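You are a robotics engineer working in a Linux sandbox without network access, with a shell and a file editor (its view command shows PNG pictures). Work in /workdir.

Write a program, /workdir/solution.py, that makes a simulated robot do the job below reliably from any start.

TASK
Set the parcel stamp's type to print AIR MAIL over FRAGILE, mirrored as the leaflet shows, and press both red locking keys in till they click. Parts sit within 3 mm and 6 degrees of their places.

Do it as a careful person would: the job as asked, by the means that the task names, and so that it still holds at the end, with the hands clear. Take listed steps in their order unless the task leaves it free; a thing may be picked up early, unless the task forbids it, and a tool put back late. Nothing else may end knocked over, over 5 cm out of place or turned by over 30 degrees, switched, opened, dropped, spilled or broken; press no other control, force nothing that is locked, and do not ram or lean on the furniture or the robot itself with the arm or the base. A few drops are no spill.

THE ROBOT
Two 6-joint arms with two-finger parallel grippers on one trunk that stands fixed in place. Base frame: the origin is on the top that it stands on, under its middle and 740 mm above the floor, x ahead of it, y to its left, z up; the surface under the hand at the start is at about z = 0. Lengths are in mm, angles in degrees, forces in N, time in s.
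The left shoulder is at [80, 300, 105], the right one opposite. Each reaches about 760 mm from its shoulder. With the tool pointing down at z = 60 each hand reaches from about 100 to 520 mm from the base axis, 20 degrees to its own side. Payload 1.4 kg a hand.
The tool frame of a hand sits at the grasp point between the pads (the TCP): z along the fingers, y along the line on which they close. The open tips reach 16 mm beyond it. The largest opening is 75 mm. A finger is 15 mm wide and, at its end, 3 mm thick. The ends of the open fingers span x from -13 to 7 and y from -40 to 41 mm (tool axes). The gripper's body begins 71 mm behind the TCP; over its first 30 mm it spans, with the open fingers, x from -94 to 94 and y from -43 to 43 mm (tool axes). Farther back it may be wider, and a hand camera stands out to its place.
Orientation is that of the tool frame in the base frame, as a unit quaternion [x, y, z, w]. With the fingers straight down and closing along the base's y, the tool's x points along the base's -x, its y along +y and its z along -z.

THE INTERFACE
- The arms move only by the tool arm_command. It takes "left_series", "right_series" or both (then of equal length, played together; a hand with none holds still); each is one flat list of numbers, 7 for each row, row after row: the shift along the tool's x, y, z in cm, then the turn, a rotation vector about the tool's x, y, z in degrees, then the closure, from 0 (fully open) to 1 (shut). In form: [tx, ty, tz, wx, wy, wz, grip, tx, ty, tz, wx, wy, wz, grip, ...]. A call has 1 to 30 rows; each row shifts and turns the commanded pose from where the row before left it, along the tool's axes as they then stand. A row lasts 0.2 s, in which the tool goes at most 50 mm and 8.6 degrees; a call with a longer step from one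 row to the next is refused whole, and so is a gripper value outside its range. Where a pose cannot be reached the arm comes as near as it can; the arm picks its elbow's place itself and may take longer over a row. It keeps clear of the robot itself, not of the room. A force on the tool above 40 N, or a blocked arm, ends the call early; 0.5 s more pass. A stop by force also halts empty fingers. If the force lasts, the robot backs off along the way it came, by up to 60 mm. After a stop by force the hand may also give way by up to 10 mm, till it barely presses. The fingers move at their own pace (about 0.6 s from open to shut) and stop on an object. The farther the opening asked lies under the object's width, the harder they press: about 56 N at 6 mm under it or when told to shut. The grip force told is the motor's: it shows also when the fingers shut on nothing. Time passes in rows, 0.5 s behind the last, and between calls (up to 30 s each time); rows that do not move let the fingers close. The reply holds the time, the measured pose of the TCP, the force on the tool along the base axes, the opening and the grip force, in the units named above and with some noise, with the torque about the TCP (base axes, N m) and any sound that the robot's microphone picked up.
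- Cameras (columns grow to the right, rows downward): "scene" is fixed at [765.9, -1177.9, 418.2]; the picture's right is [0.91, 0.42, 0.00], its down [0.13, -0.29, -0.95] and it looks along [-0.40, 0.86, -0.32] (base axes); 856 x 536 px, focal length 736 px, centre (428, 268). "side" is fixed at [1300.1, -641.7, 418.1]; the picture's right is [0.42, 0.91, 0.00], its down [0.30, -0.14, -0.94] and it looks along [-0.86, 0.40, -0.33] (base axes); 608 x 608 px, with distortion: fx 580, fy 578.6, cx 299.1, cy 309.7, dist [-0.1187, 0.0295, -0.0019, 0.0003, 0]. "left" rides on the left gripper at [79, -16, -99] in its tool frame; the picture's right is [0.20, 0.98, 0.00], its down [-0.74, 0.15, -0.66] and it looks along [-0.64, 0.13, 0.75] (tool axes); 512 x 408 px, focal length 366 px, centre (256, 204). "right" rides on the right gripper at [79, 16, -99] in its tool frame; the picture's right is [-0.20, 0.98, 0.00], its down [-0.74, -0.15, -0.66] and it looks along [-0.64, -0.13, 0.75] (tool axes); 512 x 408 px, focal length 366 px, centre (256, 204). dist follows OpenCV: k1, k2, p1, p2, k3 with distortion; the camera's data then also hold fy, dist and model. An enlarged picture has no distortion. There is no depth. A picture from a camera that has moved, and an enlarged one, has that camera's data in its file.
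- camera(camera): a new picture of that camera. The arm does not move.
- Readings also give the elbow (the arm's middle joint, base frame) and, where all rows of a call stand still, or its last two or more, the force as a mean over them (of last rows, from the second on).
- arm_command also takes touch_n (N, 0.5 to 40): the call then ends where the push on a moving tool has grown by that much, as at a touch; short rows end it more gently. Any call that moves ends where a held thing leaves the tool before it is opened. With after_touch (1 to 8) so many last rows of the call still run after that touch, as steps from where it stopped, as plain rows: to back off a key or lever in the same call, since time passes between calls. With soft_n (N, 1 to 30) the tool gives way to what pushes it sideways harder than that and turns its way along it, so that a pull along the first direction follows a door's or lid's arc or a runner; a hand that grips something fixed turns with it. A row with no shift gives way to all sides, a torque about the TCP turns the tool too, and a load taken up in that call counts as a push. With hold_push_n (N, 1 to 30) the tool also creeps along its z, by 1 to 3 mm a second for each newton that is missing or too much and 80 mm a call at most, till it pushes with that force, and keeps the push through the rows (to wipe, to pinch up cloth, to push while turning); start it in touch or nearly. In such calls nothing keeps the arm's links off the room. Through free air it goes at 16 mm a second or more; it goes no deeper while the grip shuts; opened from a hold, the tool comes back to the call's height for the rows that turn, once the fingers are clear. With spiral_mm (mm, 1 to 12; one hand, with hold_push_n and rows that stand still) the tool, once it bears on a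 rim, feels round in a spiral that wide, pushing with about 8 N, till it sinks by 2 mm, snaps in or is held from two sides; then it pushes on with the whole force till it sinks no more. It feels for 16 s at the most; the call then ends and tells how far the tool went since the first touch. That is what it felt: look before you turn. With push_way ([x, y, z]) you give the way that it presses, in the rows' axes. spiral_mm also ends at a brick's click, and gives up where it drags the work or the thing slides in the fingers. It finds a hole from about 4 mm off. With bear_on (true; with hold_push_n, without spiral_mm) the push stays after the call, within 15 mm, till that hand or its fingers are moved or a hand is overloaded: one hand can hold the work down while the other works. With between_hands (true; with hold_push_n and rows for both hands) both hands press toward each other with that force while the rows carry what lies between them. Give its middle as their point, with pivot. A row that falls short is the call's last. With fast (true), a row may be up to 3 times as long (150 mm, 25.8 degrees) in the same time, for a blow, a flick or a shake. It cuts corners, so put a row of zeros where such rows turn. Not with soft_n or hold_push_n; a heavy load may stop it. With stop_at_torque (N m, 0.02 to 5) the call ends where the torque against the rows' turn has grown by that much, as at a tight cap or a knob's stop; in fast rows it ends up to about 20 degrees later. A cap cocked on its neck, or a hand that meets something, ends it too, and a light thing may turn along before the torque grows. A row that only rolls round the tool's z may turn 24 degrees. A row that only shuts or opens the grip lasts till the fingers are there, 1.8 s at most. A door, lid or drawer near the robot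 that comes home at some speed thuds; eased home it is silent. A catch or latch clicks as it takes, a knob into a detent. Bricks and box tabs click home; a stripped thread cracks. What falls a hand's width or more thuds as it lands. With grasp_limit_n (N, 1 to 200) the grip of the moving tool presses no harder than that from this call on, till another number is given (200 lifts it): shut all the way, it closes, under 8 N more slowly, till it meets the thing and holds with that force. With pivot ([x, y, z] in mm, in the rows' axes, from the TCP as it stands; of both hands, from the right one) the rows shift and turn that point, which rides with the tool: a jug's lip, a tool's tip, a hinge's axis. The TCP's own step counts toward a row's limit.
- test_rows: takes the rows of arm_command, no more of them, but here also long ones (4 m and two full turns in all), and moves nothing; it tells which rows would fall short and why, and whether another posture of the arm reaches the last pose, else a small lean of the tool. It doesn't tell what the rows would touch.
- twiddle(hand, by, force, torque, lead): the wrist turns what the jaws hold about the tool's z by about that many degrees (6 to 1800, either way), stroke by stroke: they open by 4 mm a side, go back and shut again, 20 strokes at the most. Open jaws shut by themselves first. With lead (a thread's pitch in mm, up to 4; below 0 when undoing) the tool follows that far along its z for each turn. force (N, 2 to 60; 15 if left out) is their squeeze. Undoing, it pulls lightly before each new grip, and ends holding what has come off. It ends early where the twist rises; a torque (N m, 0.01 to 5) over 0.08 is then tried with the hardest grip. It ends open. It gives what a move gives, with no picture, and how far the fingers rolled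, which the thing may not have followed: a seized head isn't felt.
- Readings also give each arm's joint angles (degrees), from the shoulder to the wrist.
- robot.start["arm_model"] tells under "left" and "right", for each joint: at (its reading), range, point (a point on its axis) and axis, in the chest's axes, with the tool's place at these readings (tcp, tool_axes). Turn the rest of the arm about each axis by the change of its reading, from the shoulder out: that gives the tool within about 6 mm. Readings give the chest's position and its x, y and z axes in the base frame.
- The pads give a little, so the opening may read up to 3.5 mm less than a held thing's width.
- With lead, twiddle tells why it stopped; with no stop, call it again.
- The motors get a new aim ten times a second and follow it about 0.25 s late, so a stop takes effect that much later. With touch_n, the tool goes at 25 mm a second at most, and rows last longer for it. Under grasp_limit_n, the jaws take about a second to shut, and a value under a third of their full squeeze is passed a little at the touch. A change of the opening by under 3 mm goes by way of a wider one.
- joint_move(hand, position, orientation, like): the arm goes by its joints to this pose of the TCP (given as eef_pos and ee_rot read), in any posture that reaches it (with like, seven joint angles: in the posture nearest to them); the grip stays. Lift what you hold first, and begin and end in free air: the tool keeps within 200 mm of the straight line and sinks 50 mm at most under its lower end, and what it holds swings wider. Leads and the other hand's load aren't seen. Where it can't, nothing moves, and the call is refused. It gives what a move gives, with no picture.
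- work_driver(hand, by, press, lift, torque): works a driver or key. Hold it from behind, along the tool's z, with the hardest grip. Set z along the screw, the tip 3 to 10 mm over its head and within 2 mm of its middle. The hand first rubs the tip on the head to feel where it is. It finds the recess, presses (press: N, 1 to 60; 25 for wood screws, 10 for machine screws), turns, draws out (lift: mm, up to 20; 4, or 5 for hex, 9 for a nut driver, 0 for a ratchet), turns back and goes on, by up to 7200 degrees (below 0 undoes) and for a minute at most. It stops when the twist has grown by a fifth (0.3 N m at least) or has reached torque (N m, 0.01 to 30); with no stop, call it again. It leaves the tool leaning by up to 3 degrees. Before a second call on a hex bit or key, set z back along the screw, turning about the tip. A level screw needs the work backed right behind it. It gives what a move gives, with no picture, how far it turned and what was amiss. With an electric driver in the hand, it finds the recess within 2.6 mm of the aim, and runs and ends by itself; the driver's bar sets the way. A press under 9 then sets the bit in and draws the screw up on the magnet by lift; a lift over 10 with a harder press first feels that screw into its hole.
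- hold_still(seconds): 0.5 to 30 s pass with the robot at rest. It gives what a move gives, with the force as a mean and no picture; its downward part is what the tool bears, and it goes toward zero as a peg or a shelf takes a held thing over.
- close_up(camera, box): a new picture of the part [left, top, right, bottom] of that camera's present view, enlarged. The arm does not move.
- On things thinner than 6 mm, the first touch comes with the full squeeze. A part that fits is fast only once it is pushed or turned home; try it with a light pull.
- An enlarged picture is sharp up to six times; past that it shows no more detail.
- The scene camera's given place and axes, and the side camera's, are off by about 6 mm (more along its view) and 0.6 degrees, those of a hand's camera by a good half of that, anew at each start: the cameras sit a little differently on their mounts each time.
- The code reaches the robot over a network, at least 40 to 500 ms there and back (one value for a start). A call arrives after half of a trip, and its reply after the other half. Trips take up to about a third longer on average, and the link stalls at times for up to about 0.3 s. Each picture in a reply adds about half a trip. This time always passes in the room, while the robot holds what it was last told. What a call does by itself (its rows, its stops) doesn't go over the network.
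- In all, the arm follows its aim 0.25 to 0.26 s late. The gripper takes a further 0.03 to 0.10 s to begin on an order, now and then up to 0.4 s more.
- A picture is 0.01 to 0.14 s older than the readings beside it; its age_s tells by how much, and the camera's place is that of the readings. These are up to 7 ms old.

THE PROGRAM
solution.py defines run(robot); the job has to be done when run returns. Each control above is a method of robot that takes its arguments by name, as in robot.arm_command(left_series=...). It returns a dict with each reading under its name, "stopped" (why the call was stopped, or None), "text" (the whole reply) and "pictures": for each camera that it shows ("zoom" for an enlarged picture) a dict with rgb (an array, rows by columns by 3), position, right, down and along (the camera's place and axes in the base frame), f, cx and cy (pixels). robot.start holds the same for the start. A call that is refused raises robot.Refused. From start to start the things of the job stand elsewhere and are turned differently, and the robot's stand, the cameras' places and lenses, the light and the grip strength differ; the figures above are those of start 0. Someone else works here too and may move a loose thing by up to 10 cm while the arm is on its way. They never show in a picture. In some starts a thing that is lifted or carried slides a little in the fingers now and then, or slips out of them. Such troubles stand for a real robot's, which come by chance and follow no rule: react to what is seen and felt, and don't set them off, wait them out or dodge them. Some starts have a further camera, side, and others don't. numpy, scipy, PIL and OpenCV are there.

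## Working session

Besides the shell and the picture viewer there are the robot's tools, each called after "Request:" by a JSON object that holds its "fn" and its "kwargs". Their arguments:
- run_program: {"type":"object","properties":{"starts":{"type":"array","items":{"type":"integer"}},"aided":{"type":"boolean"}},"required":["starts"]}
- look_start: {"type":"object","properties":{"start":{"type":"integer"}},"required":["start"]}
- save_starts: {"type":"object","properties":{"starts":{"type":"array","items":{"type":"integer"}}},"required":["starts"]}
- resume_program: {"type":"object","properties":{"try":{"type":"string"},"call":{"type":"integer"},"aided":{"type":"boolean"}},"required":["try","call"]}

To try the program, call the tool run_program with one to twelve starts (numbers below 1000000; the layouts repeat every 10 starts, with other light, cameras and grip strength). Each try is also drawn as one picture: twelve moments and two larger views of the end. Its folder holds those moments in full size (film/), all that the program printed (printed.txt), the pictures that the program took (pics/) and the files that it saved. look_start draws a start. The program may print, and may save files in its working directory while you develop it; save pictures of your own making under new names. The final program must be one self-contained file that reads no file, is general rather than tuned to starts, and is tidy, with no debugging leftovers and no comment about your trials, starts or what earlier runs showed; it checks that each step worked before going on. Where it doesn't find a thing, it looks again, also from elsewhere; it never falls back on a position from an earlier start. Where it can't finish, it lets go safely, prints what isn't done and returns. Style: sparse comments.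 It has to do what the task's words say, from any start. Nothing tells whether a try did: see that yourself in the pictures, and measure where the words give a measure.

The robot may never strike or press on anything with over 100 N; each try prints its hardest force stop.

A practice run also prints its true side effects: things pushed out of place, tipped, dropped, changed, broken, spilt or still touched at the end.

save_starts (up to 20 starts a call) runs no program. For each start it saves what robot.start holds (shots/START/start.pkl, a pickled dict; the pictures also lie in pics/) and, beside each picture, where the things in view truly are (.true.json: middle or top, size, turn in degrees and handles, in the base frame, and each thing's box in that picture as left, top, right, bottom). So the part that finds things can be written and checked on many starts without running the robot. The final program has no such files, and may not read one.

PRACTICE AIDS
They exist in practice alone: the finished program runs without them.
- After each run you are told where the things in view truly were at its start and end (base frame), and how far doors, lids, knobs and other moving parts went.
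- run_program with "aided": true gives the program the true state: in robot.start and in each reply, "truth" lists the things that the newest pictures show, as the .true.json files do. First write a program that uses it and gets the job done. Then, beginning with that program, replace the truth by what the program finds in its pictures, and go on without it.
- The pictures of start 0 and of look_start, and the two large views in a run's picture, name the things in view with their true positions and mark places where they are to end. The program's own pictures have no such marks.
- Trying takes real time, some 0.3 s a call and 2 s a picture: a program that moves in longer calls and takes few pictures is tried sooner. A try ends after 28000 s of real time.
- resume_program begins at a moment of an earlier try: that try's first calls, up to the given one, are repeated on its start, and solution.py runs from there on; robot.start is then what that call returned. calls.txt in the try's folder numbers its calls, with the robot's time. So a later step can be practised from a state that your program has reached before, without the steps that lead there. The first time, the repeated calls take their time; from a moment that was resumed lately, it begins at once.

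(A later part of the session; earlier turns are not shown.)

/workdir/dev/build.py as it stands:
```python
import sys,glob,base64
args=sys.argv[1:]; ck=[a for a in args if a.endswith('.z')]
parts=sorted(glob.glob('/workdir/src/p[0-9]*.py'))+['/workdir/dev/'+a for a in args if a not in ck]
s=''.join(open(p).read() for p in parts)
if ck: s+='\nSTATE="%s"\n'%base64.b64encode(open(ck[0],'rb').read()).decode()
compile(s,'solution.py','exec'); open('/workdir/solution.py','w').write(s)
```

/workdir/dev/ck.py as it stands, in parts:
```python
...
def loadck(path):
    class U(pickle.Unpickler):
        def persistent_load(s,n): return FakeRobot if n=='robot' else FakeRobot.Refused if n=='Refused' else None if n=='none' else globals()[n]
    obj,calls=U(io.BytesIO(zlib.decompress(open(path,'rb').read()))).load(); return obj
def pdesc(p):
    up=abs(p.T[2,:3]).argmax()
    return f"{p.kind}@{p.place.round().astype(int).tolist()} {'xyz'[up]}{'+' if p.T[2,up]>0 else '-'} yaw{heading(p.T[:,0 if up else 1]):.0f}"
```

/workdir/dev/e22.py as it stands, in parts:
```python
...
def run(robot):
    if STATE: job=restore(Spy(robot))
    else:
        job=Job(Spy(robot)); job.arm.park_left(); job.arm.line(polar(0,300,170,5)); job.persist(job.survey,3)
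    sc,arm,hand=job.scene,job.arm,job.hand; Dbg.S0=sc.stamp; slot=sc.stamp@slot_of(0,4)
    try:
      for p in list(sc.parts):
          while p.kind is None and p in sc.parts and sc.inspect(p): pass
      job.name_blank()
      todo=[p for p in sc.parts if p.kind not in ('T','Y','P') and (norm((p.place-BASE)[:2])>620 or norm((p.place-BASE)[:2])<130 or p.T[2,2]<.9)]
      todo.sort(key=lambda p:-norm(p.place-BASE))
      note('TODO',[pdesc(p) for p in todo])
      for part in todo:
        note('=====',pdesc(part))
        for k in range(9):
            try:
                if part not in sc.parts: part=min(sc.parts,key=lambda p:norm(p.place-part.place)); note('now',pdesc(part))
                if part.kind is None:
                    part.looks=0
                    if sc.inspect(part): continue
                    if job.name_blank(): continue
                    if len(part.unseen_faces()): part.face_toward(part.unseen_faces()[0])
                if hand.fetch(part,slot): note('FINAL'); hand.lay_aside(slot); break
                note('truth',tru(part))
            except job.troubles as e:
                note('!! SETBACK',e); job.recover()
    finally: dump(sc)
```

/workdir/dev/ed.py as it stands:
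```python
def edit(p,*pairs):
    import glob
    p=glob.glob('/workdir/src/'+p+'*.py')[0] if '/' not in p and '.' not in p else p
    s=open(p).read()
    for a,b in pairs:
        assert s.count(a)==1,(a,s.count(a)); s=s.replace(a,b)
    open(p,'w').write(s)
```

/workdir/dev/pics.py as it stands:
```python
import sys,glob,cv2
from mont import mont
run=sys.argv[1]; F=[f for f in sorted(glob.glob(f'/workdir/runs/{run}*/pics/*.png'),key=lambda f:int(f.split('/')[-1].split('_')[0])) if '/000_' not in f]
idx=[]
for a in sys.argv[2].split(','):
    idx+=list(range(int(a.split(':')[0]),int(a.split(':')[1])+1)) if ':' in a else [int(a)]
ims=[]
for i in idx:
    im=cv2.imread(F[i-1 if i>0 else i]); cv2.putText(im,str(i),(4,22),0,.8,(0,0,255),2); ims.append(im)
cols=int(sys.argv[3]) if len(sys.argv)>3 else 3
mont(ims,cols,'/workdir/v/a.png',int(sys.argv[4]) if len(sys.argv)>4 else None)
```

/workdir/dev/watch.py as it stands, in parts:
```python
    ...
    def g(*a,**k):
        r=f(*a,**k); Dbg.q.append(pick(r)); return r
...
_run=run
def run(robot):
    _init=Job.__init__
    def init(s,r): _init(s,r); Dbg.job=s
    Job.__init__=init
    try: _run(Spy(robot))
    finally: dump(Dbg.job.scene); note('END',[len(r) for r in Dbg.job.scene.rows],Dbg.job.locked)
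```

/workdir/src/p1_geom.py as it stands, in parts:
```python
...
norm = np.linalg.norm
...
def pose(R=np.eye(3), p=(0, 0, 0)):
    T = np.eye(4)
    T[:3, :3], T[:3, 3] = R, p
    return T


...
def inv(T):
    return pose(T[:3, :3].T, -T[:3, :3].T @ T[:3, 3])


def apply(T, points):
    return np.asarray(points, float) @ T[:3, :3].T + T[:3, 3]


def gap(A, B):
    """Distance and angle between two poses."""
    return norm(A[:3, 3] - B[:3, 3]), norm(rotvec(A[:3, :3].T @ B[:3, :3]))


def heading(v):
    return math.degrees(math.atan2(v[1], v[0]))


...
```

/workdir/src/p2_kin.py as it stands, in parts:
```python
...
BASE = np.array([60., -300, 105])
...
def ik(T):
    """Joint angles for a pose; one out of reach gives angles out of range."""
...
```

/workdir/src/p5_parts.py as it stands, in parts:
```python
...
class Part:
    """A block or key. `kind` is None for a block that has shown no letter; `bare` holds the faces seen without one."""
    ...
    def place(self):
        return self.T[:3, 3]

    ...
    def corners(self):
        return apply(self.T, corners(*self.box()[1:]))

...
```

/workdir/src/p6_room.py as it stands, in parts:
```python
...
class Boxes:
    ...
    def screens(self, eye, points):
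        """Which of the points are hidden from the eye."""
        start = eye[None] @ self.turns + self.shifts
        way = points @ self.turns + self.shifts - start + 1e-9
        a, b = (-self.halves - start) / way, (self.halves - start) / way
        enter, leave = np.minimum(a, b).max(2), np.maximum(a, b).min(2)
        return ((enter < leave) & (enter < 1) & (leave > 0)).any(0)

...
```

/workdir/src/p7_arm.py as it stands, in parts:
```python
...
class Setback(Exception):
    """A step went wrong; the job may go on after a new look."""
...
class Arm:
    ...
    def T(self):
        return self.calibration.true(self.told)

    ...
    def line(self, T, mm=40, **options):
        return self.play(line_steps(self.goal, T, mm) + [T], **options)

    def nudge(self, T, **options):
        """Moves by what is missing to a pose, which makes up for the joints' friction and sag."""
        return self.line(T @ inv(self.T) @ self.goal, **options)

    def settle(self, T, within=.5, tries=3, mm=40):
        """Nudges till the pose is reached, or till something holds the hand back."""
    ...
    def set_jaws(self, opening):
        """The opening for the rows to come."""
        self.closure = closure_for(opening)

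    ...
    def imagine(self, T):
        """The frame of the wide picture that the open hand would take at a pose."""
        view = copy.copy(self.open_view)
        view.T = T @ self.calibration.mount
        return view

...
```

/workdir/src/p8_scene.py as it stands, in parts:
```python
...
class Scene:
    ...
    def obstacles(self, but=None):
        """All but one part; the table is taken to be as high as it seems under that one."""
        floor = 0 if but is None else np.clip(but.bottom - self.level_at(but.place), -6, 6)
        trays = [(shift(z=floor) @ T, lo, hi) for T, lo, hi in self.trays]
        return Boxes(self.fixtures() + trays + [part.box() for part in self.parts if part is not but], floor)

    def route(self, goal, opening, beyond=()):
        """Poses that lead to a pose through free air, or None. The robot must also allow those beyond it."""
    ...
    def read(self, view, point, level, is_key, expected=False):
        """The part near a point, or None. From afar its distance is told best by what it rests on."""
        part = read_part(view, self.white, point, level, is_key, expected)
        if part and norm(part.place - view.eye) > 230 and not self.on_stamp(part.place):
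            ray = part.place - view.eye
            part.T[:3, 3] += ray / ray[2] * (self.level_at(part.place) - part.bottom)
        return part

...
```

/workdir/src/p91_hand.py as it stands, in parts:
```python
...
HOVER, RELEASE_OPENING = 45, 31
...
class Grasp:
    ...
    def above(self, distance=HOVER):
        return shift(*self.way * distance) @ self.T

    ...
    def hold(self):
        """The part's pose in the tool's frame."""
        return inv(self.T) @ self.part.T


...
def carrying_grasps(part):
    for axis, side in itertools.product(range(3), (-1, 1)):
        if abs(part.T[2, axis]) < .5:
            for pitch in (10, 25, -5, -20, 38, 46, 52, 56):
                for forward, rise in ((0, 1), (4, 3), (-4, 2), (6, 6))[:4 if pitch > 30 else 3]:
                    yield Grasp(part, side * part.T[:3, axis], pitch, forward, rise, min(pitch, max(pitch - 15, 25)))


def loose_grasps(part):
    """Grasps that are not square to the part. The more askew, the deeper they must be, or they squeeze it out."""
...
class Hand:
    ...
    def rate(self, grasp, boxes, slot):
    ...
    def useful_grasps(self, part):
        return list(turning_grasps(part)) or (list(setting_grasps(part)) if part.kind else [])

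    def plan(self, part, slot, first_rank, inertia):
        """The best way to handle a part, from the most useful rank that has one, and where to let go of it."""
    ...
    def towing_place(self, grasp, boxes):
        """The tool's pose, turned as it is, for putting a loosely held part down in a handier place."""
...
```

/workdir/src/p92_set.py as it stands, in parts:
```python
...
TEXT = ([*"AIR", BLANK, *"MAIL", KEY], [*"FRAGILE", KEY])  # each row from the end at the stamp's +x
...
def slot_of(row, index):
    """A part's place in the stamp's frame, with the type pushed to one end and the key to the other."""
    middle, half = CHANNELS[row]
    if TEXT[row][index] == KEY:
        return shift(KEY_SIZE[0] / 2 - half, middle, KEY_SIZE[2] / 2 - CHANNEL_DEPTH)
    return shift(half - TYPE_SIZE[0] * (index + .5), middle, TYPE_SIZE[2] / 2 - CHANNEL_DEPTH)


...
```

```bash
cd /workdir/dev; export OMP_NUM_THREADS=1; cat t_rr.py; python3 pics.py 036_start44 61,62,63,175,176,186 3 420; cat ../src/p5_parts.py
```

```text
from ck import *
L=loadrun('../runs/'+sys.argv[1]); ims=[]
seed=np.array(eval(sys.argv[3]),float); is_key=int(sys.argv[4])
for i in eval(sys.argv[2]):
    v=mkview(L['log'][i-1]); colour=part_colours(v,L['white'])[is_key]; size=size_of(KEY if is_key else None)
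    print(i,'eye',v.eye); im=None
    for T,let in rough_poses(v,colour,seed,max(0,seed[2]-10),is_key,12):
        fit=fit_cuboid(v,colour,T,size,let)
        print('  ',T[:3,3],fit.T[:3,3],let,round(fit.quality(),2),round(colour_match(v,colour,fit.T,size,let),2),round(fit.seen.mean(),2),round(spill(v,colour,fit.T,size),2))
        im=show(v,fit.T,box_lines(size),im=im)
    ims.append(rgb(v) if im is None else im)
out(ims,4,470,'b')


# ---------------------------------------------------------------- type blocks and keys

# A part's frame lies in the middle of its body: x along the row, y toward its letter's head, z out of its face.
KEY, BLANK = "key", "blank"
TYPE_SIZE, KEY_SIZE, LETTER_RISE = np.array([16., 20, 21]), np.array([14., 20, 20]), 2
HALO = .1  # a part's colour seems to reach this far beyond it
BEVEL, PLATE = [(-.3, 0), (0, -.3)], [(0, -.3), (-.35, .35)]  # profiles of edges
TYPE_FOOT, KEY_FOOT = [(-1, 0), (0, -1.5)], [(-1.4, 0), (0, -2.3)]
SPINE, BOWL = [(1, -1), (1, 1)], [(1, 1), (-.2, 1), (-.8, .78), (-1, .45), (-.8, .13), (-.2, -.05), (1, -.05)]
STROKES = {  # mirrored, as on the type; T, Y and P are spares
    "A": [[(-1.04, -1), (0, 1), (1.04, -1)], [(-.7, -.38), (.7, -.38)]],
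    "E": [[(-.92, 1), (.92, 1), (.92, -1), (-.92, -1)], [(.92, 0), (-.5, 0)]],
    "F": [[(-.92, 1), (.92, 1), (.92, -1)], [(.92, 0), (-.5, 0)]],
    "G": [[(-.9, .52), (-.55, .87), (0, 1), (.55, .87), (.93, .45), (1.04, 0), (.93, -.45), (.55, -.87), (0, -1),
           (-.55, -.87), (-.95, -.5), (-.95, -.12), (-.1, -.12)]],
    "I": [[(0, -1), (0, 1)]],
    "L": [[(-.92, -1), (.92, -1), (.92, 1)]],
    "M": [[(1.16, -1), (1.16, 1), (0, -.4), (-1.16, 1), (-1.16, -1)]],
    "P": [SPINE, BOWL],
    "R": [SPINE, BOWL, [(0, -.05), (-1, -1)]],
    "T": [[(0, -1), (0, 1)], [(-1.1, 1), (1.1, 1)]],
    "Y": [[(0, -1), (0, 0)], [(-1.05, 1), (0, 0), (1.05, 1)]]}
LETTER_HALF, STROKE_WIDTH = np.array([4.5, 6.6]), 2


def size_of(kind):
    return KEY_SIZE if kind == KEY else TYPE_SIZE


def face_corners(size, axis, side):
    return np.roll([(side, -1, -1), (side, 1, -1), (side, 1, 1), (side, -1, 1)], axis, 1) * size / 2


def facing_sides(size, eye, least=0.):
    return [(axis, side) for axis in range(3) for side in (-1, 1) if side * eye[axis] - size[axis] / 2 > least * norm(eye)]


def foot_of(size):
    return KEY_FOOT if size is KEY_SIZE else TYPE_FOOT


def cuboid_edges(size, lettered):
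    profiles = {(2, -1): foot_of(size), (2, 1): PLATE if lettered else BEVEL}

    def edges(eye):
        wide, found = facing_sides(size, eye, .08 if size is KEY_SIZE else 0), []  # a key's gloss hides grazed faces
        for first, second in itertools.combinations(itertools.product(range(3), (-1, 1)), 2):
            (a, s), (b, t), shown = first, second, [first in wide, second in wide]
            if a == b or not any(shown):
                continue
            across = np.eye(3)[[a, b]] * [[s], [t]]
            corner = across.sum(0) * (size / 2 + HALO)
            sight = across @ (eye - corner) / norm(across @ (eye - corner))
            profile = np.array(profiles.get(second, BEVEL))
            outward = sight[::-1] * np.where(shown, -1, 1)
            offset, bare = profile[(profile @ outward).argmax()], across[1 - shown.index(True)]
            if lettered and second == (2, 1) and shown[1]:
                if sight[0] < -.55:
                    continue  # the letter stands out over this edge
                offset, bare = ((-.3, 0), across[1]) if sight[0] > .15 else (offset, UNKNOWN)
            elif all(shown):
                if abs(sight).min() < .2 or second == (2, -1):
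                    continue
                offset, bare = profile.mean(0), UNKNOWN
            along = np.eye(3)[3 - a - b] * (size / 2 - 1.5)
            found.append((corner + offset @ across - along, corner + offset @ across + along, bare))
        return np.array(found, float)
    return edges


def part_colours(view, white):
    """How much each pixel looks like a block's bare side, and like a key."""
    red, yellow, _ = view.tint(white)
    tan = np.clip((yellow - .07) / .08, 0, 1) * np.clip((.6 * yellow + .08 - red) / .06, 0, 1)
    return tan, np.clip((red - abs(yellow) - .3) / .15, 0, 1)


def turned_faces(faces, turn):
    return {(int(abs(turn[axis]).argmax()), int(side * turn[axis].sum())) for axis, side in faces}


class Part:
    """A block or key. `kind` is None for a block that has shown no letter; `bare` holds the faces seen without one."""

    def __init__(self, kind, T):
        self.kind, self.T, self.bare = kind, T, set()
        self.setbacks = self.looks = 0

    @property
    def size(self):
        return size_of(self.kind)

    @property
    def place(self):
        return self.T[:3, 3]

    @property
    def bottom(self):
        return self.place[2] - abs(self.T[2, :3]) @ self.size / 2

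    @property
    def yaw(self):
        """The heading of its level edges, modulo 90 degrees."""
        return heading(self.T[:, abs(self.T[2, :3]).argmin()])

    def at(self, T):
        return Part(self.kind, T)

    def box(self):
        return self.T, -self.size / 2, self.size / 2 + (0, 0, 0 if self.kind in (KEY, BLANK) else LETTER_RISE)

    def corners(self):
        return apply(self.T, corners(*self.box()[1:]))

    def frames(self):
        """The poses in which the part is just the same."""
        return [self.T @ pose(rz(turn)) for turn in ((0, 180) if self.kind in (KEY, BLANK, "I") else (0,))]

    def unseen_faces(self):
        """The normals of the faces that may still bear a letter, the most upward first."""
        faces = [side * self.T[:3, axis] for axis in (1, 2) for side in (-1, 1) if (axis, side) not in self.bare]
        return np.array(sorted(faces, key=lambda normal: -normal[2])).reshape(-1, 3)

    def face_toward(self, way):
        """Takes that side for its face which looks most nearly this way."""
        turn = max((rx(roll).round() for roll in (0, 90, 180, 270)), key=lambda R: way @ self.T[:3, :3] @ R[:, 2])
        self.T, self.bare = self.T @ pose(turn), turned_faces(self.bare, turn)

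    def adopt(self, reading):
        """Takes over a new reading, and keeps what is known of hidden faces if it lies as before."""
        turn = (reading.T[:3, :3].T @ self.T[:3, :3]).round()
        same = abs(turn[0, 0]) == 1 and norm(turn @ turn.T - np.eye(3)) < .1
        shown = turned_faces(reading.bare, turn)
        if reading.kind in (None, KEY) and same and (self.kind in (None, BLANK, KEY) or (2, 1) not in shown):
            self.T, self.bare = reading.T @ pose(turn), self.bare | shown
        else:
            self.kind, self.T, self.bare = reading.kind, reading.T, reading.bare


def paint(canvas, uv, value):
    cv2.fillConvexPoly(canvas, (uv * 16).round().astype(np.int32), value, shift=4)


def colour_pattern(uv_of, shape, size, eye, lettered):
    """Weights that reward a part's colour on its bare faces and count it against the letter's face and the rim."""
    pattern = np.zeros(shape, np.float32)
    paint(pattern, cv2.convexHull(uv_of(corners(-size / 2 - 1.5, size / 2 + 1.5)).astype(np.float32))[:, 0], -.5)
    for face in facing_sides(size, eye):
        paint(pattern, uv_of(face_corners(size, *face)), -1 if lettered and face == (2, 1) else 2)
    return pattern


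def rough_poses(view, colour, seed, level, is_key, reach):
    """Poses (with whether a letter shows) of a part resting at some level near a point, by its colour alone."""
    size, fine, half = size_of(KEY if is_key else None), 1.7, 36
    middle = view.project(seed)
    seed = view.on_level(middle, level + 10)
    ratio, span = view.scale(seed) / fine, half + int(reach * fine)
    grid = middle + np.moveaxis(np.mgrid[-span:span + 1, -span:span + 1][::-1], 0, -1) * ratio
    patch = .5 + sample(cv2.GaussianBlur((colour - .5) * view.free, (0, 0), ratio / 2), grid)
    rests = [(np.eye(3), False, 180), (ry(90), False, 90 if is_key else 180)]
    if not is_key:
        rests += [(rx(90), False, 180), (np.eye(3), True, 180), (ry(90), True, 360), (rx(90), True, 360)]
    found = []
    for rest, lettered, period in rests:
        tries = []
        for turn in np.arange(0, period, 7.5):
            T = pose(rz(turn) @ rest, seed)
            eye = apply(inv(T), view.eye)
            if lettered and (2, 1) not in facing_sides(size, eye):
                continue
            pattern = colour_pattern(lambda points: half + (view.project(apply(T, points)) - middle) / ratio,
                                     (2 * half + 1,) * 2, size, eye, lettered)
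            _, score, _, at = cv2.minMaxLoc(cv2.matchTemplate(patch, pattern, cv2.TM_CCORR) - float((pattern == 2).sum()))
            T[:3, 3] = view.on_level(middle + (np.array(at) + half - span) * ratio, level + abs(rest[2]) @ size / 2)
            tries.append((score, turn, T))
        tries.sort(key=lambda t: -t[0])
        others = [t for t in tries if abs(wrap(t[1] - tries[0][1], period)) > 25]
        found += [(score, T, lettered) for score, _, T in tries[:1] + others[:1]]
    best = max(score for score, _, _ in found)
    return [(T, lettered) for score, T, lettered in found if score > max(0, .7 * best - 30)]


def colour_match(view, colour, T, size, lettered):
    pattern = colour_pattern(lambda points: view.project(apply(T, points)), colour.shape, size,
                             apply(inv(T), view.eye), lettered) * view.free
    bare = (pattern == 2).sum()
    return ((pattern * colour).sum() - bare) / (bare + 15 * view.scale(T[:3, 3]) ** 2)


def spill(view, colour, T, size):
    """How much of a part's colour lies in a ring around it."""
    points, px = apply(T, corners(-size / 2, size / 2)), view.scale(T[:3, 3])
    ring = (view.outline(points, 6 * px) - view.outline(points, 2 * px)) * view.free
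    return (colour * ring).sum() / max(1, ring.sum())


def face_picture(view, T):
    """The brightness of a block's face at the letter's height, four pixels to the mm, x to the right and y up."""
    y, x = np.mgrid[9.5:-9.6:-.25, -7.5:7.6:.25]
    return sample(view.log[..., 1], view.project(apply(T, np.dstack([x, y, 0 * x + TYPE_SIZE[2] / 2 + LETTER_RISE / 2]))))


def fit_cuboid(view, colour, T, size, lettered, doubt=(8, 8, 5, .6, .6, 8), axes=np.eye(3)):
    px = view.scale(T[:3, 3])
    return Fit(view, T, cuboid_edges(size, lettered), [max(2.5, px * mm) for mm in (2.5, 1.6, 1.1, .8, .7)], 1.2,
               doubt, axes, max(1, .3 * px), cv2.GaussianBlur(colour, (0, 0), 1.5))


def read_letter(view, T):
    """The letter on a block's face and the block's pose with y toward the letter's head; None if unclear."""
    face = np.exp(face_picture(view, T))
    eye = apply(inv(T), view.eye) - (0, 0, TYPE_SIZE[2] / 2)
    sweep = np.clip(eye[:2] / max(eye[2], 1), -3, 3) * LETTER_RISE / 2
    readings = []
    for letter, strokes in STROKES.items():
        for way in (1,) if letter == "I" else (1, -1):
            drawn = np.ones((71, 55), np.float32)
            for stroke, along in itertools.product(strokes, np.linspace(-1, 1, 5)):
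                uv = (way * np.array(stroke) * LETTER_HALF + along * sweep) * (4, -4) + (27, 35)
                cv2.polylines(drawn, [(uv * 16).round().astype(np.int32)], False, 0, int(4 * STROKE_WIDTH), shift=4)
            match = cv2.matchTemplate(face, cv2.GaussianBlur(drawn, (0, 0), 1.2), cv2.TM_CCOEFF_NORMED).max()
            readings.append((match, letter, way))
    (best, letter, way), (second, _, _) = sorted(readings)[:-3:-1]
    ink, ground = np.percentile(face[8:-8, 8:-8], (8, 92))
    in_sight = view.sees(apply(T, face_corners(TYPE_SIZE * (.7, .8, 1), 2, 1))).all() and eye[2] > .35 * norm(eye)
    if in_sight and best > .78 and best - second > .05 and ink < .6 * ground:
        return letter, T @ pose(rz(90 - 90 * way))
    return None


def read_part(view, white, seed, level, is_key, expected):
    """The part that best explains a close-up near a point, or None. It takes less to confirm an expected one."""
    colour, size = part_colours(view, white)[is_key], size_of(KEY if is_key else None)
    best, found = .9 if expected else 1.15, None
    for T, lettered in rough_poses(view, colour, seed, level, is_key, 12 if expected else 16):
        fit = fit_cuboid(view, colour, T, size, lettered)
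        if fit.quality() < .8 and level > 3:  # it may rest on a rib or a rail
            tilted = fit_cuboid(view, colour, T, size, lettered, (8, 8, 5, 8, 8, 8))
            fit = tilted if tilted.quality() > max(.75, fit.quality() + .15) else fit
        letter = read_letter(view, fit.T) if lettered else None
        score = fit.quality() + colour_match(view, colour, fit.T, size, lettered) + (.25 if letter else -.1 * lettered)
        if score > best and fit.seen.mean() > .6 and (letter or fit.quality() - spill(view, colour, fit.T, size) > .55):
            best, found = score, Part(*letter or (KEY if is_key else None, fit.T))
            for face in facing_sides(size, apply(inv(found.T), view.eye), .25):
                points = apply(found.T, face_corners(size - 4 * (1 - np.eye(3)[face[0]]), *face))
                points = np.vstack([points, (points + points.mean(0)) / 2, points.mean(0)])
                if (sample(colour * view.free, view.project(points)) > .5).mean() > .8:
                    found.bare.add(face)
    return found


def find_foot(view, white, part):
    """The pose of a key or a blank, rolled so that its chamfered foot lies where the picture shows it."""
    colour, px = cv2.GaussianBlur(part_colours(view, white)[part.kind == KEY], (0, 0), 1.5), view.scale(part.place)

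    def merit(T):
        fit = Fit(view, T, cuboid_edges(part.size, False), [max(2.5, px * mm) for mm in (2, 1.4, 1, .7, .5)], 1.2,
                  (4, 4, 4, 1, 1, 3), near=max(.7, .15 * px), colour=colour)
        return fit.quality() + .08 * (T is part.T) - .1 * (T[2, 2] < -.5)

    return max([part.T] + [part.T @ pose(rx(roll)) for roll in (90, 180, 270)], key=merit)


def fit_held(view, white, part):
    """The pose of a part between the fingers, in the tool's frame, and how well that explains the picture."""
    colour, lettered, best = part_colours(view, white)[part.kind == KEY], part.kind in STROKES, (0, part.T)
    axes = view.hand[:3, :3] @ ry(heading(-view.hand[2, 2::-2]))  # z the way in which it may have slid
    clear = copy.copy(view)
    clear.free = np.ones_like(view.free)
    clear.screen = Boxes([(view.hand @ shift(y=side * (view.opening / 2 + 5)), (-33, -5.3, -60), (7.3, 5.3, 17))
                          for side in (-1, 1)])
    for slide, pitch in sorted(itertools.product((0, -4, 4, -8, 8), (0, -16, 16)), key=np.count_nonzero):
        T = shift(*slide * axes[:, 2]) @ view.hand @ pose(ry(pitch) @ part.T[:3, :3], part.place * (1, 0, 1))
        fit = fit_cuboid(clear, colour, T, part.size, lettered, (.8, .5, 5, .3, 2, .3), axes)
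        score = fit.quality() + colour_match(view, colour, fit.T, part.size, lettered)
        if score > best[0] + .1:
            best = score, inv(view.hand) @ fit.T
        if score > 1.65:
            break
    return best[::-1]
```

View /workdir/v/a.png

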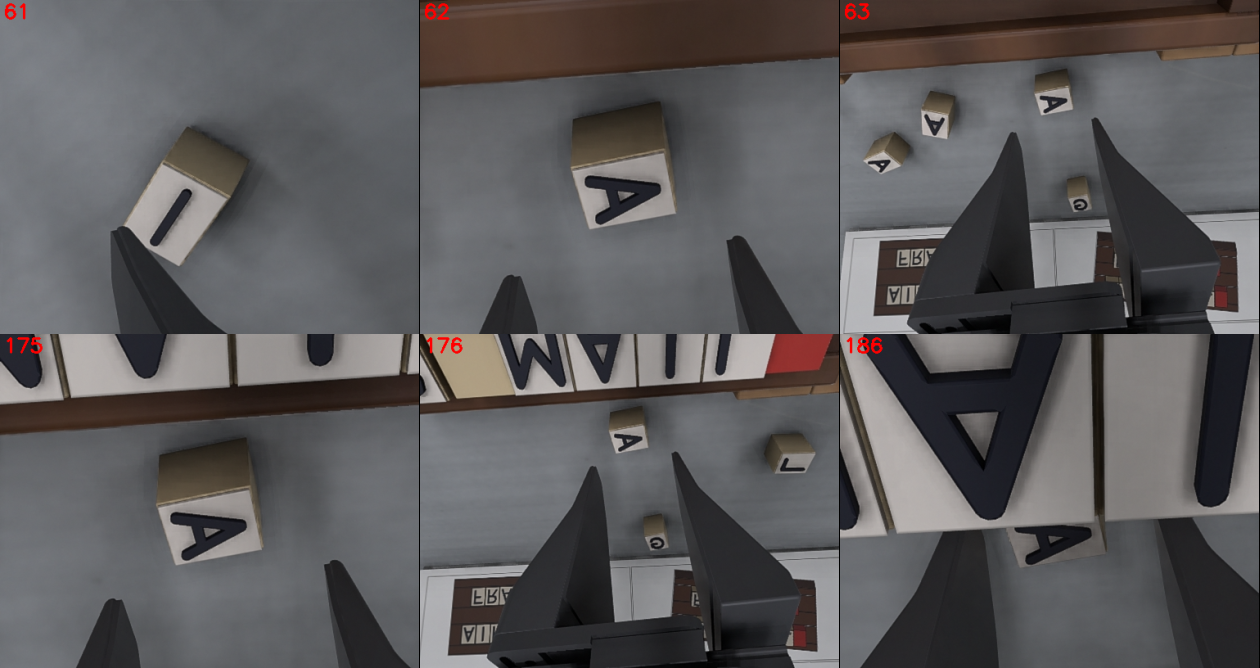

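```bash
cd /workdir/dev; export OMP_NUM_THREADS=1; ls ../runs/036_start44/*.z; python3 - <<'E'
from ed import edit
edit('p91',
('''        around = part.place + corners((-8, -8, -8), (8, 8, 8))
        self.table''','''        self.table'''),
('''        def merit(grasp):
            eyes = [apply(grasp.above(height), self.arm.calibration.mount[:3, 3]) for height in (9, HOVER)]
            hidden = np.mean([boxes.screens(eye, around) for eye in eyes])
            poses = [grasp.T] + [slot @ inv(grasp.hold())] * grasp.final
            tried = sum(math.exp(-norm(gap(T, mishap)) ** 2 / 600) for T in poses for mishap in self.mishaps)
            return grasp.ease + grasp.bonus - inertia * abs(ik(grasp.T) - here).max() - 1.5 * hidden - .6 * tried
''','''        def fit(grasp):
            return self.rate(grasp, boxes, slot) and self.hidden(part, grasp.above(), boxes) < .3 and self.tried(grasp.T) < 1.9

        def merit(grasp):
            tried = self.tried(grasp.T) + (self.tried(slot @ inv(grasp.hold())) if grasp.final else 0)
            return (grasp.ease + grasp.bonus - inertia * abs(ik(grasp.T) - here).max() - .6 * tried
                    - self.hidden(part, grasp.above(LAST_LOOK), boxes))
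'''),
("sorted((g for g in grasps if self.rate(g, boxes, slot)), key=merit","sorted(filter(fit, grasps), key=merit"),
('''        raise Setback("the part is out of reach")''','''        self.mishaps.clear()
        raise Setback("the part is out of reach")'''),
('''    def ease(self, poses''','''    def tried(self, T):
        return sum(math.exp(-norm(gap(T, mishap)) ** 2 / 600) for mishap in self.mishaps)

    def hidden(self, part, T, boxes):
        """How much of a part the camera would not see with the tool at a pose."""
        return boxes.screens(self.arm.imagine(T).eye, part.place + corners((-8, -8, -8), (8, 8, 8))).mean()

    def ease(self, poses'''),
("scene.obstacles(part).screens(self.arm.imagine(self.arm.T).eye, part.corners()).mean() < .3:","self.hidden(part, self.arm.T, scene.obstacles(part)) < .3:"),
("HOVER, RELEASE_OPENING = 45, 31","HOVER, LAST_LOOK, RELEASE_OPENING = 45, 9, 31"),
('''        """From the hover down to the part, with a last look on the way."""
        arm, scene = self.arm, self.scene
        arm.set_jaws(grasp.opening)
        stopped = arm.line(grasp.above(30), 20) or arm.line(grasp.above(9), 12)
''','''        """From the hover down to the part, with a last look on the way from as low as the part shows."""
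        arm, scene, boxes = self.arm, self.scene, self.scene.obstacles(part)
        height = min((LAST_LOOK, 20, 30, HOVER), key=lambda height: self.hidden(part, grasp.above(height + 3 * (height > LAST_LOOK) - 4), boxes))
        arm.set_jaws(grasp.opening)
        stopped = arm.line(grasp.above(max(30, height)), 20) or arm.line(grasp.above(height), 12)
'''),
('''        arm.settle(grasp.T, .8)
''','''        if height > LAST_LOOK:
            arm.nudge(grasp.above(LAST_LOOK), mm=12)
        arm.settle(grasp.T, .8)
'''),
("grasp.above(height + 3 * (height > LAST_LOOK) - 4)","grasp.above(height - 4)"),
)
E
cat ck.py | head -30
cat > t_hid.py <<'E'
from ck import *
job=loadck(sys.argv[1]); sc,arm,hand=job.scene,job.arm,job.hand
arm.allows=lambda *a:True
if len(sys.argv)>2: sc.rows[0]=[Part(k,slot_of(0,i)) for i,k in enumerate(TEXT[0])]
slot=sc.stamp@slot_of(1,2)
for p in list(sc.parts):
    if p.kind in ('T','Y','P') or norm(p.place-BASE)>620: continue
    try: g,r=hand.plan(p,slot,0,0)
    except Setback as e: print(pdesc(p),e); continue
    b=sc.obstacles(p)
    print(pdesc(p),r,g.pitch,round(g.ease,1),[float(hand.hidden(p,g.above(h-4),b)) for h in (9,20,30,45)])
E
python3 t_hid.py ../runs/036_start44/ck_0140.z 1
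```

```text
../runs/036_start44/ck_0140.z
from lib import *
import zlib,io
class FakeRobot:
    class Refused(Exception): pass
def loadck(path):
    class U(pickle.Unpickler):
        def persistent_load(s,n): return FakeRobot if n=='robot' else FakeRobot.Refused if n=='Refused' else None if n=='none' else globals()[n]
    obj,calls=U(io.BytesIO(zlib.decompress(open(path,'rb').read()))).load(); return obj
def pdesc(p):
    up=abs(p.T[2,:3]).argmax()
    return f"{p.kind}@{p.place.round().astype(int).tolist()} {'xyz'[up]}{'+' if p.T[2,up]>0 else '-'} yaw{heading(p.T[:,0 if up else 1]):.0f}"
L@[306, -126, 11] z+ yaw164 1 -5 2.0 [0.0, 0.0, 0.0, 0.0]
F@[133, 82, 11] z+ yaw-6 0 24 2.0 [0.0, 0.0, 0.0, 0.0]
G@[486, -84, 11] z+ yaw147 1 25 2.0 [0.0, 0.0, 0.0, 0.0]
R@[327, -325, 11] z+ yaw-49 0 6 1.1 [0.0, 0.0, 0.0, 0.0]
M@[462, -492, 11] z+ yaw-27 0 24 2.0 [0.0, 0.0, 0.0, 0.0]
R@[534, -367, 11] z+ yaw111 1 25 2.0 [0.0, 0.0, 0.0, 0.0]
L@[546, -285, 11] z+ yaw-179 1 10 1.6 [0.125, 0.0, 0.0, 0.0]
A@[552, -223, 11] z+ yaw67 0 24 2.0 [0.0, 0.0, 0.0, 0.0]
key@[356, -407, 10] z+ yaw10 0 24 2.0 [0.0, 0.0, 0.0, 0.0]
I@[255, -191, 11] z+ yaw-3 0 32 2.0 [0.0, 0.0, 0.0, 0.0]
E@[206, -294, 11] z+ yaw180 1 10 2.0 [0.0, 0.0, 0.0, 0.0]
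A@[435, -166, 11] z+ yaw54 0 6 1.9 [0.875, 0.625, 0.5, 0.25]
A@[494, -210, 11] z+ yaw-64 0 24 2.0 [0.0, 0.0, 0.0, 0.0]
I@[104, -215, 11] z+ yaw49 the part is out of reach
None@[173, -217, 11] z+ yaw69 1 -5 2.0 [0.0, 0.0, 0.0, 0.0]
```

```bash
cd /workdir/dev; export OMP_NUM_THREADS=1; cat > t_near.py <<'E'
from ck import *
job=loadck(sys.argv[1]); sc,arm,hand=job.scene,job.arm,job.hand
arm.allows=lambda *a:True
slot=sc.stamp@slot_of(1,2)
p=min(sc.parts,key=lambda p:norm(p.place-BASE)); b=sc.obstacles(p); print(pdesc(p))
hand.table = cv2.convexHull(np.float32([*hand.table, *(part.place[:2] for part in sc.parts)]))[:, 0]
for name,gs in (('set',hand.useful_grasps(p)),('carry',carrying_grasps(p)),('loose',loose_grasps(p))):
    ok=[g for g in gs if hand.rate(g,b,slot)]
    print(name,len(ok))
    for g in sorted(ok,key=lambda g:-g.ease-g.bonus)[:12]:
        print('  ',g.pitch,round(heading(g.closing)),round(g.skew),round(g.ease,2),round(g.bonus,2),ik(g.T).round(),hand.hidden(p,g.above(),b),hand.hidden(p,g.above(9),b),bool(sc.route(g.above(),g.opening)),None if not g.loose else (lambda T:None if T is None else (T-g.T)[:2,3].round())(hand.towing_place(g,b)))
E
python3 t_near.py ../runs/036_start44/ck_0140.z;  python3 t_near.py ../runs/032_start34/ck_0150.z
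```

```text
I@[104, -215, 11] z+ yaw49
set 0
carry 0
loose 8
   0 113 26 1.68 -0.89 [ 49. -28. 148.  60.  90.  27.] 0.5 0.5 True [-28. 106.]
   -20 113 26 1.56 -0.89 [ 41.  -4. 139.  64.  84.  18.] 0.5 0.5 True [-28. 106.]
   -20 123 16 1.06 -0.49 [ 47.  -3. 138.  64.  85.  13.] 0.5 0.5 True [-28. 106.]
   0 113 26 1.68 -1.11 [ 49. -29. 147.  62.  90.  27.] 0.5 0.5 True [-28. 106.]
   -20 113 26 1.48 -1.11 [ 41.  -5. 139.  65.  84.  18.] 0.5 0.5 True [-28. 106.]
   -20 123 16 0.98 -0.71 [ 47.  -3. 137.  65.  85.  13.] 0.5 0.5 True [-28. 106.]
   -20 73 24 0.93 -0.81 [ 20. -14. 147.  63.  78.  35.] 0.5 0.5 True [-28. 106.]
   -20 73 24 0.87 -1.04 [ 20. -14. 146.  65.  78.  35.] 0.5 0.5 True [-28. 106.]
None@[105, -215, 11] z+ yaw49
set 0
carry 0
loose 10
   0 112 27 1.68 -0.94 [ 48. -28. 148.  60.  90.  27.] 0.25 0.25 True [-28. 106.]
   -20 112 27 1.57 -0.94 [ 41.  -4. 139.  64.  84.  18.] 0.25 0.25 True [-28. 106.]
   -20 122 17 1.07 -0.54 [ 46.  -3. 138.  64.  85.  13.] 0.25 0.25 True [-28. 106.]
   0 112 27 1.68 -1.16 [ 48. -28. 147.  61.  90.  27.] 0.25 0.25 True [-28. 106.]
   -20 62 13 0.84 -0.36 [ 13. -17. 149.  63.  77.  40.] 0.0 0.0 True [-28. 106.]
   -20 72 23 1.19 -0.76 [ 19. -14. 147.  63.  78.  35.] 0.0 0.0 True [-28. 106.]
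   -20 112 27 1.49 -1.16 [ 41.  -5. 138.  65.  84.  18.] 0.25 0.25 True [-28. 106.]
   -20 122 17 1.0 -0.76 [ 46.  -3. 137.  65.  85.  13.] 0.25 0.25 True [-28. 106.]
   -20 62 13 0.78 -0.59 [ 13. -18. 148.  65.  77.  40.] 0.0 0.0 True [-28. 106.]
   -20 72 23 1.12 -0.99 [ 19. -14. 146.  65.  78.  35.] 0.0 0.0 True [-28. 106.]
```

```bash
cd /workdir/dev; export OMP_NUM_THREADS=1; python3 - <<'E'
from ed import edit
edit('p91',("self.hidden(part, grasp.above(), boxes) < .3 and self.tried","self.hidden(part, grasp.above(), boxes) < .7 and self.tried"))
s=open('e22.py').read()
s=s.replace('''      todo=[p for p in sc.parts if p.kind not in ('T','Y','P') and (norm((p.place-BASE)[:2])>620 or norm((p.place-BASE)[:2])<130 or p.T[2,2]<.9)]
      todo.sort(key=lambda p:-norm(p.place-BASE))
''','''      todo=[min(sc.parts,key=lambda p:norm(p.place[:2]-xy)) for xy in WANT]
''').replace("def run(robot):","WANT=[(104,-215),(435,-166),(755,-361)]\ndef run(robot):")
open('e23.py','w').write(s)
E
python3 build.py dbg.py watch.py e23.py ../runs/036_start44/ck_0140.z; sed -n 136,143p ../runs/036_start44/calls.txt | cut -c1-100
```

```text
136 163.3 s camera
137 163.8 s test_rows
138 168.6 s arm_command
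139 168.6 s camera
140 168.8 s close_up
141 169.5 s test_rows
142 169.6 s test_rows
143 173.1 s arm_command
```

Request:
{"fn": "resume_program", "kwargs": {"try": "036_start44", "call": 140, "aided": true}}

```text
start 44: the program ran to its end; ended at 293 s after 130 calls; force stops 0; side effects: none; picture: runs/037_start44/film.png
truly, at the start (base frame, mm): letter a type block middle [498.0, -216.0, 12.0], turned -64.0 degrees; letter a type block middle [438.0, -171.0, 12.0], turned 53.0 degrees; letter a type block middle [553.0, -229.0, 12.0], turned 66.0 degrees; letter i type block middle [260.0, -195.0, 12.0], turned 177.0 degrees; letter i type block middle [179.0, -217.0, 12.0], turned -110.0 degrees; letter i type block middle [110.0, -216.0, 12.0], turned -132.0 degrees; letter r type block middle [534.0, -371.0, 12.0], turned 110.0 degrees; letter r type block middle [329.0, -327.0, 12.0], turned -49.0 degrees; blank type block middle [784.0, -253.0, 11.0], turned -161.0 degrees; letter m type block middle [461.0, -495.0, 12.0], turned -28.0 degrees; letter l type block middle [314.0, -131.0, 12.0], turned 163.0 degrees; letter l type block middle [547.0, -290.0, 12.0], turned -179.0 degrees; letter f type block middle [139.0, 69.0, 12.0], turned -7.0 degrees; letter g type block middle [498.0, -90.0, 12.0], turned 147.0 degrees; letter e type block middle [210.0, -297.0, 12.0], turned 179.0 degrees; locking key middle [756.0, -370.0, 10.0], turned 81.0 degrees
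truly, at the end (base frame, mm): letter a type block middle [498.0, -216.0, 12.0], turned -64.0 degrees; letter a type block middle [459.0, -159.0, 12.0], turned 53.0 degrees; letter a type block middle [553.0, -229.0, 12.0], turned 66.0 degrees; letter i type block middle [260.0, -195.0, 12.0], turned 177.0 degrees; letter i type block middle [179.0, -217.0, 12.0], turned -110.0 degrees; letter i type block middle [389.0, -87.0, 12.0], turned -163.0 degrees; letter r type block middle [534.0, -371.0, 12.0], turned 110.0 degrees; letter r type block middle [329.0, -327.0, 12.0], turned -49.0 degrees; blank type block middle [784.0, -253.0, 11.0], turned -161.0 degrees; letter m type block middle [461.0, -495.0, 12.0], turned -28.0 degrees; letter l type block middle [314.0, -131.0, 12.0], turned 163.0 degrees; letter l type block middle [547.0, -290.0, 12.0], turned -179.0 degrees; letter f type block middle [139.0, 69.0, 12.0], turned -7.0 degrees; letter g type block middle [498.0, -90.0, 12.0], turned 147.0 degrees; letter e type block middle [210.0, -297.0, 12.0], turned 179.0 degrees; locking key middle [410.0, -441.0, 10.0], turned 69.0 degrees
5, 15] z+ yaw19 4.0
[6 c166 5s] plan I rank0 final=True b0.15 p24>24 o36 e2.0
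[7 c169 5s] reread True I@[81, -106, 14] z+ yaw19 3.5
[8 c171 5s] plan I rank0 final=True b0.15 p24>24 o36 e2.0
[9 c174 6s] reread True I@[81, -106, 15] z+ yaw19 3.8
[10 c180 6s] check_hold 1.8 19.2 [ 2.4  0.8 18.4] [-1.  0. 88.]
[10 c180 6s] FINAL
[11 c183 6s] check_hold 1.8 19.2 [ 2.3  0.6 18.5] [-1.  0. 88.]
[11 c186 6s] put_down I@[385, -82, 11] z+ yaw19
[11 c186 6s] ===== A@[435, -166, 11] z+ yaw54
[11 c187 6s] plan A rank0 final=True b-0.06 p6>6 o36 e1.8
[12 c190 6s] reread True A@[435, -167, 11] z+ yaw54 0.2
[13 c192 6s] plan A rank0 final=True b-0.06 p6>6 o36 e1.8
[14 c195 7s] reread True A@[435, -167, 11] z+ yaw54 0.2
[15 c201 7s] check_hold 1.76 18.8 [-4.4  0.3 16.3] [ 0.  0. 88.]
[15 c201 7s] FINAL
[16 c204 7s] check_hold 1.76 18.8 [-4.6  0.3 16.6] [ 0.  0. 88.]
[16 c207 7s] put_down A@[455, -154, 11] z+ yaw54
[16 c207 7s] ===== key@[760, -362, 10] z+ yaw82
[16 c208 11s] plan key rank2 final=False b-1.56 p55>55 o33 e1.6 LOOSE skew22 [-7. 68. 38. 19. 88. 23.] [-35.  35.]
[17 c212 11s] reread True key@[758, -363, 13] z+ yaw81 3.1
[18 c214 15s] plan key rank2 final=False b-1.55 p55>55 o39 e1.6 LOOSE skew22 [-7. 67. 39. 19. 88. 23.] [-95.  55.]
[19 c218 15s] reread True key@[757, -362, 13] z+ yaw81 3.3
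[19 c223 15s] check_hold 1.76 13.1 [ 3.7 -0.  18.3] [ 0. -0. 90.]
[19 c225 15s] check_hold 1.76 13.1 [ 3.7 -0.  18.3] [ 0.  0. 90.]
[19 c228 15s] put_down key@[664, -306, 10] z+ yaw82
[19 c228 15s] truth ('locking k', [667.0, -308.0, 10.0], 71.0, 0)
[19 c229 16s] plan key rank1 final=False b0.00 p38>25 o30 e2.0
[20 c232 16s] reread True key@[669, -303, 10] z+ yaw71 -0.1
[21 c234 16s] plan key rank1 final=False b0.00 p38>25 o30 e2.0
[22 c238 16s] reread True key@[668, -306, 11] z+ yaw71 1.4
[23 c243 17s] check_hold 1.51 13.2 [-1.7  0.3 13.1] [-0. -1. 89.]
[24 c246 17s] check_hold 1.57 13.2 [-1.6  0.3 13. ] [-0. 13. 77.]
[24 c249 17s] put_down key@[409, -442, 10] z+ yaw71
[24 c249 17s] truth ('locking k', [406.0, -442.0, 10.0], 69.0, 0)
[24 c250 17s] plan key rank0 final=True b0.15 p24>24 o36 e2.0
[25 c253 17s] reread True key@[403, -441, 8] z+ yaw70 -2.1
[26 c255 17s] plan key rank0 final=True b0.08 p16>16 o36 e2.0
[27 c258 18s] reread True key@[403, -442, 8] z+ yaw70 -1.8
[28 c264 18s] check_hold 1.63 19.3 [-1.9  0.1 17.8] [ 1. -0. 88.]
[28 c264 18s] FINAL
[29 c267 18s] check_hold 1.65 19.3 [-1.9  0.1 17.9] [ 1.  0. 88.]
[29 c270 18s] put_down key@[408, -442, 10] z+ yaw-110
```

```bash
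cd /workdir; grep -v TEXT runs/037_start44/printed.txt | head -24 | cut -c1-170; cd dev; python3 build.py dbg.py watch.py
```

```text
[1 c143 1s] reread True I@[174, -216, 10] z+ yaw69 -0.3
[1 c143 1s] inspect I@[174, -216, 10] z+ yaw69 [(1, 1)]
[1 c143 1s] TODO ['I@[104, -215, 11] z+ yaw49', 'A@[435, -166, 11] z+ yaw54', 'key@[760, -362, 10] z+ yaw82']
[1 c143 1s] ===== I@[104, -215, 11] z+ yaw49
[1 c144 2s] plan I rank2 final=False b-0.89 p0>0 o41 e1.7 LOOSE skew26 [ 49. -28. 148.  60.  90.  27.] [-28. 106.]
[2 c147 3s] reread True I@[105, -215, 12] z+ yaw49 1.3
[3 c149 4s] plan I rank2 final=False b-0.91 p0>0 o41 e1.8 LOOSE skew27 [ 49. -28. 148.  60.  90.  27.] [-28. 106.]
[4 c152 4s] reread True I@[105, -215, 13] z+ yaw49 2.1
[4 c155 4s] check_hold 0 18.8 [ 5. -0. 17.] [ 1.  0. 89.]
[4 c157 4s] check_hold 0 18.8 [ 5. -0. 17.] [ 0.  0. 89.]
[4 c160 4s] put_down I@[75, -112, 10] z+ yaw49
[4 c160 4s] truth ('letter i ', [88.0, -108.0, 12.0], -161.0, 0)
[4 c161 4s] plan I rank0 final=True b0.15 p24>24 o36 e2.0
[5 c164 5s] reread True I@[81, -105, 15] z+ yaw19 4.0
[6 c166 5s] plan I rank0 final=True b0.15 p24>24 o36 e2.0
[7 c169 5s] reread True I@[81, -106, 14] z+ yaw19 3.5
[8 c171 5s] plan I rank0 final=True b0.15 p24>24 o36 e2.0
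[9 c174 6s] reread True I@[81, -106, 15] z+ yaw19 3.8
[10 c180 6s] check_hold 1.8 19.2 [ 2.4  0.8 18.4] [-1.  0. 88.]
[10 c180 6s] FINAL
[11 c183 6s] check_hold 1.8 19.2 [ 2.3  0.6 18.5] [-1.  0. 88.]
[11 c186 6s] put_down I@[385, -82, 11] z+ yaw19
[11 c186 6s] ===== A@[435, -166, 11] z+ yaw54
[11 c187 6s] plan A rank0 final=True b-0.06 p6>6 o36 e1.8
```

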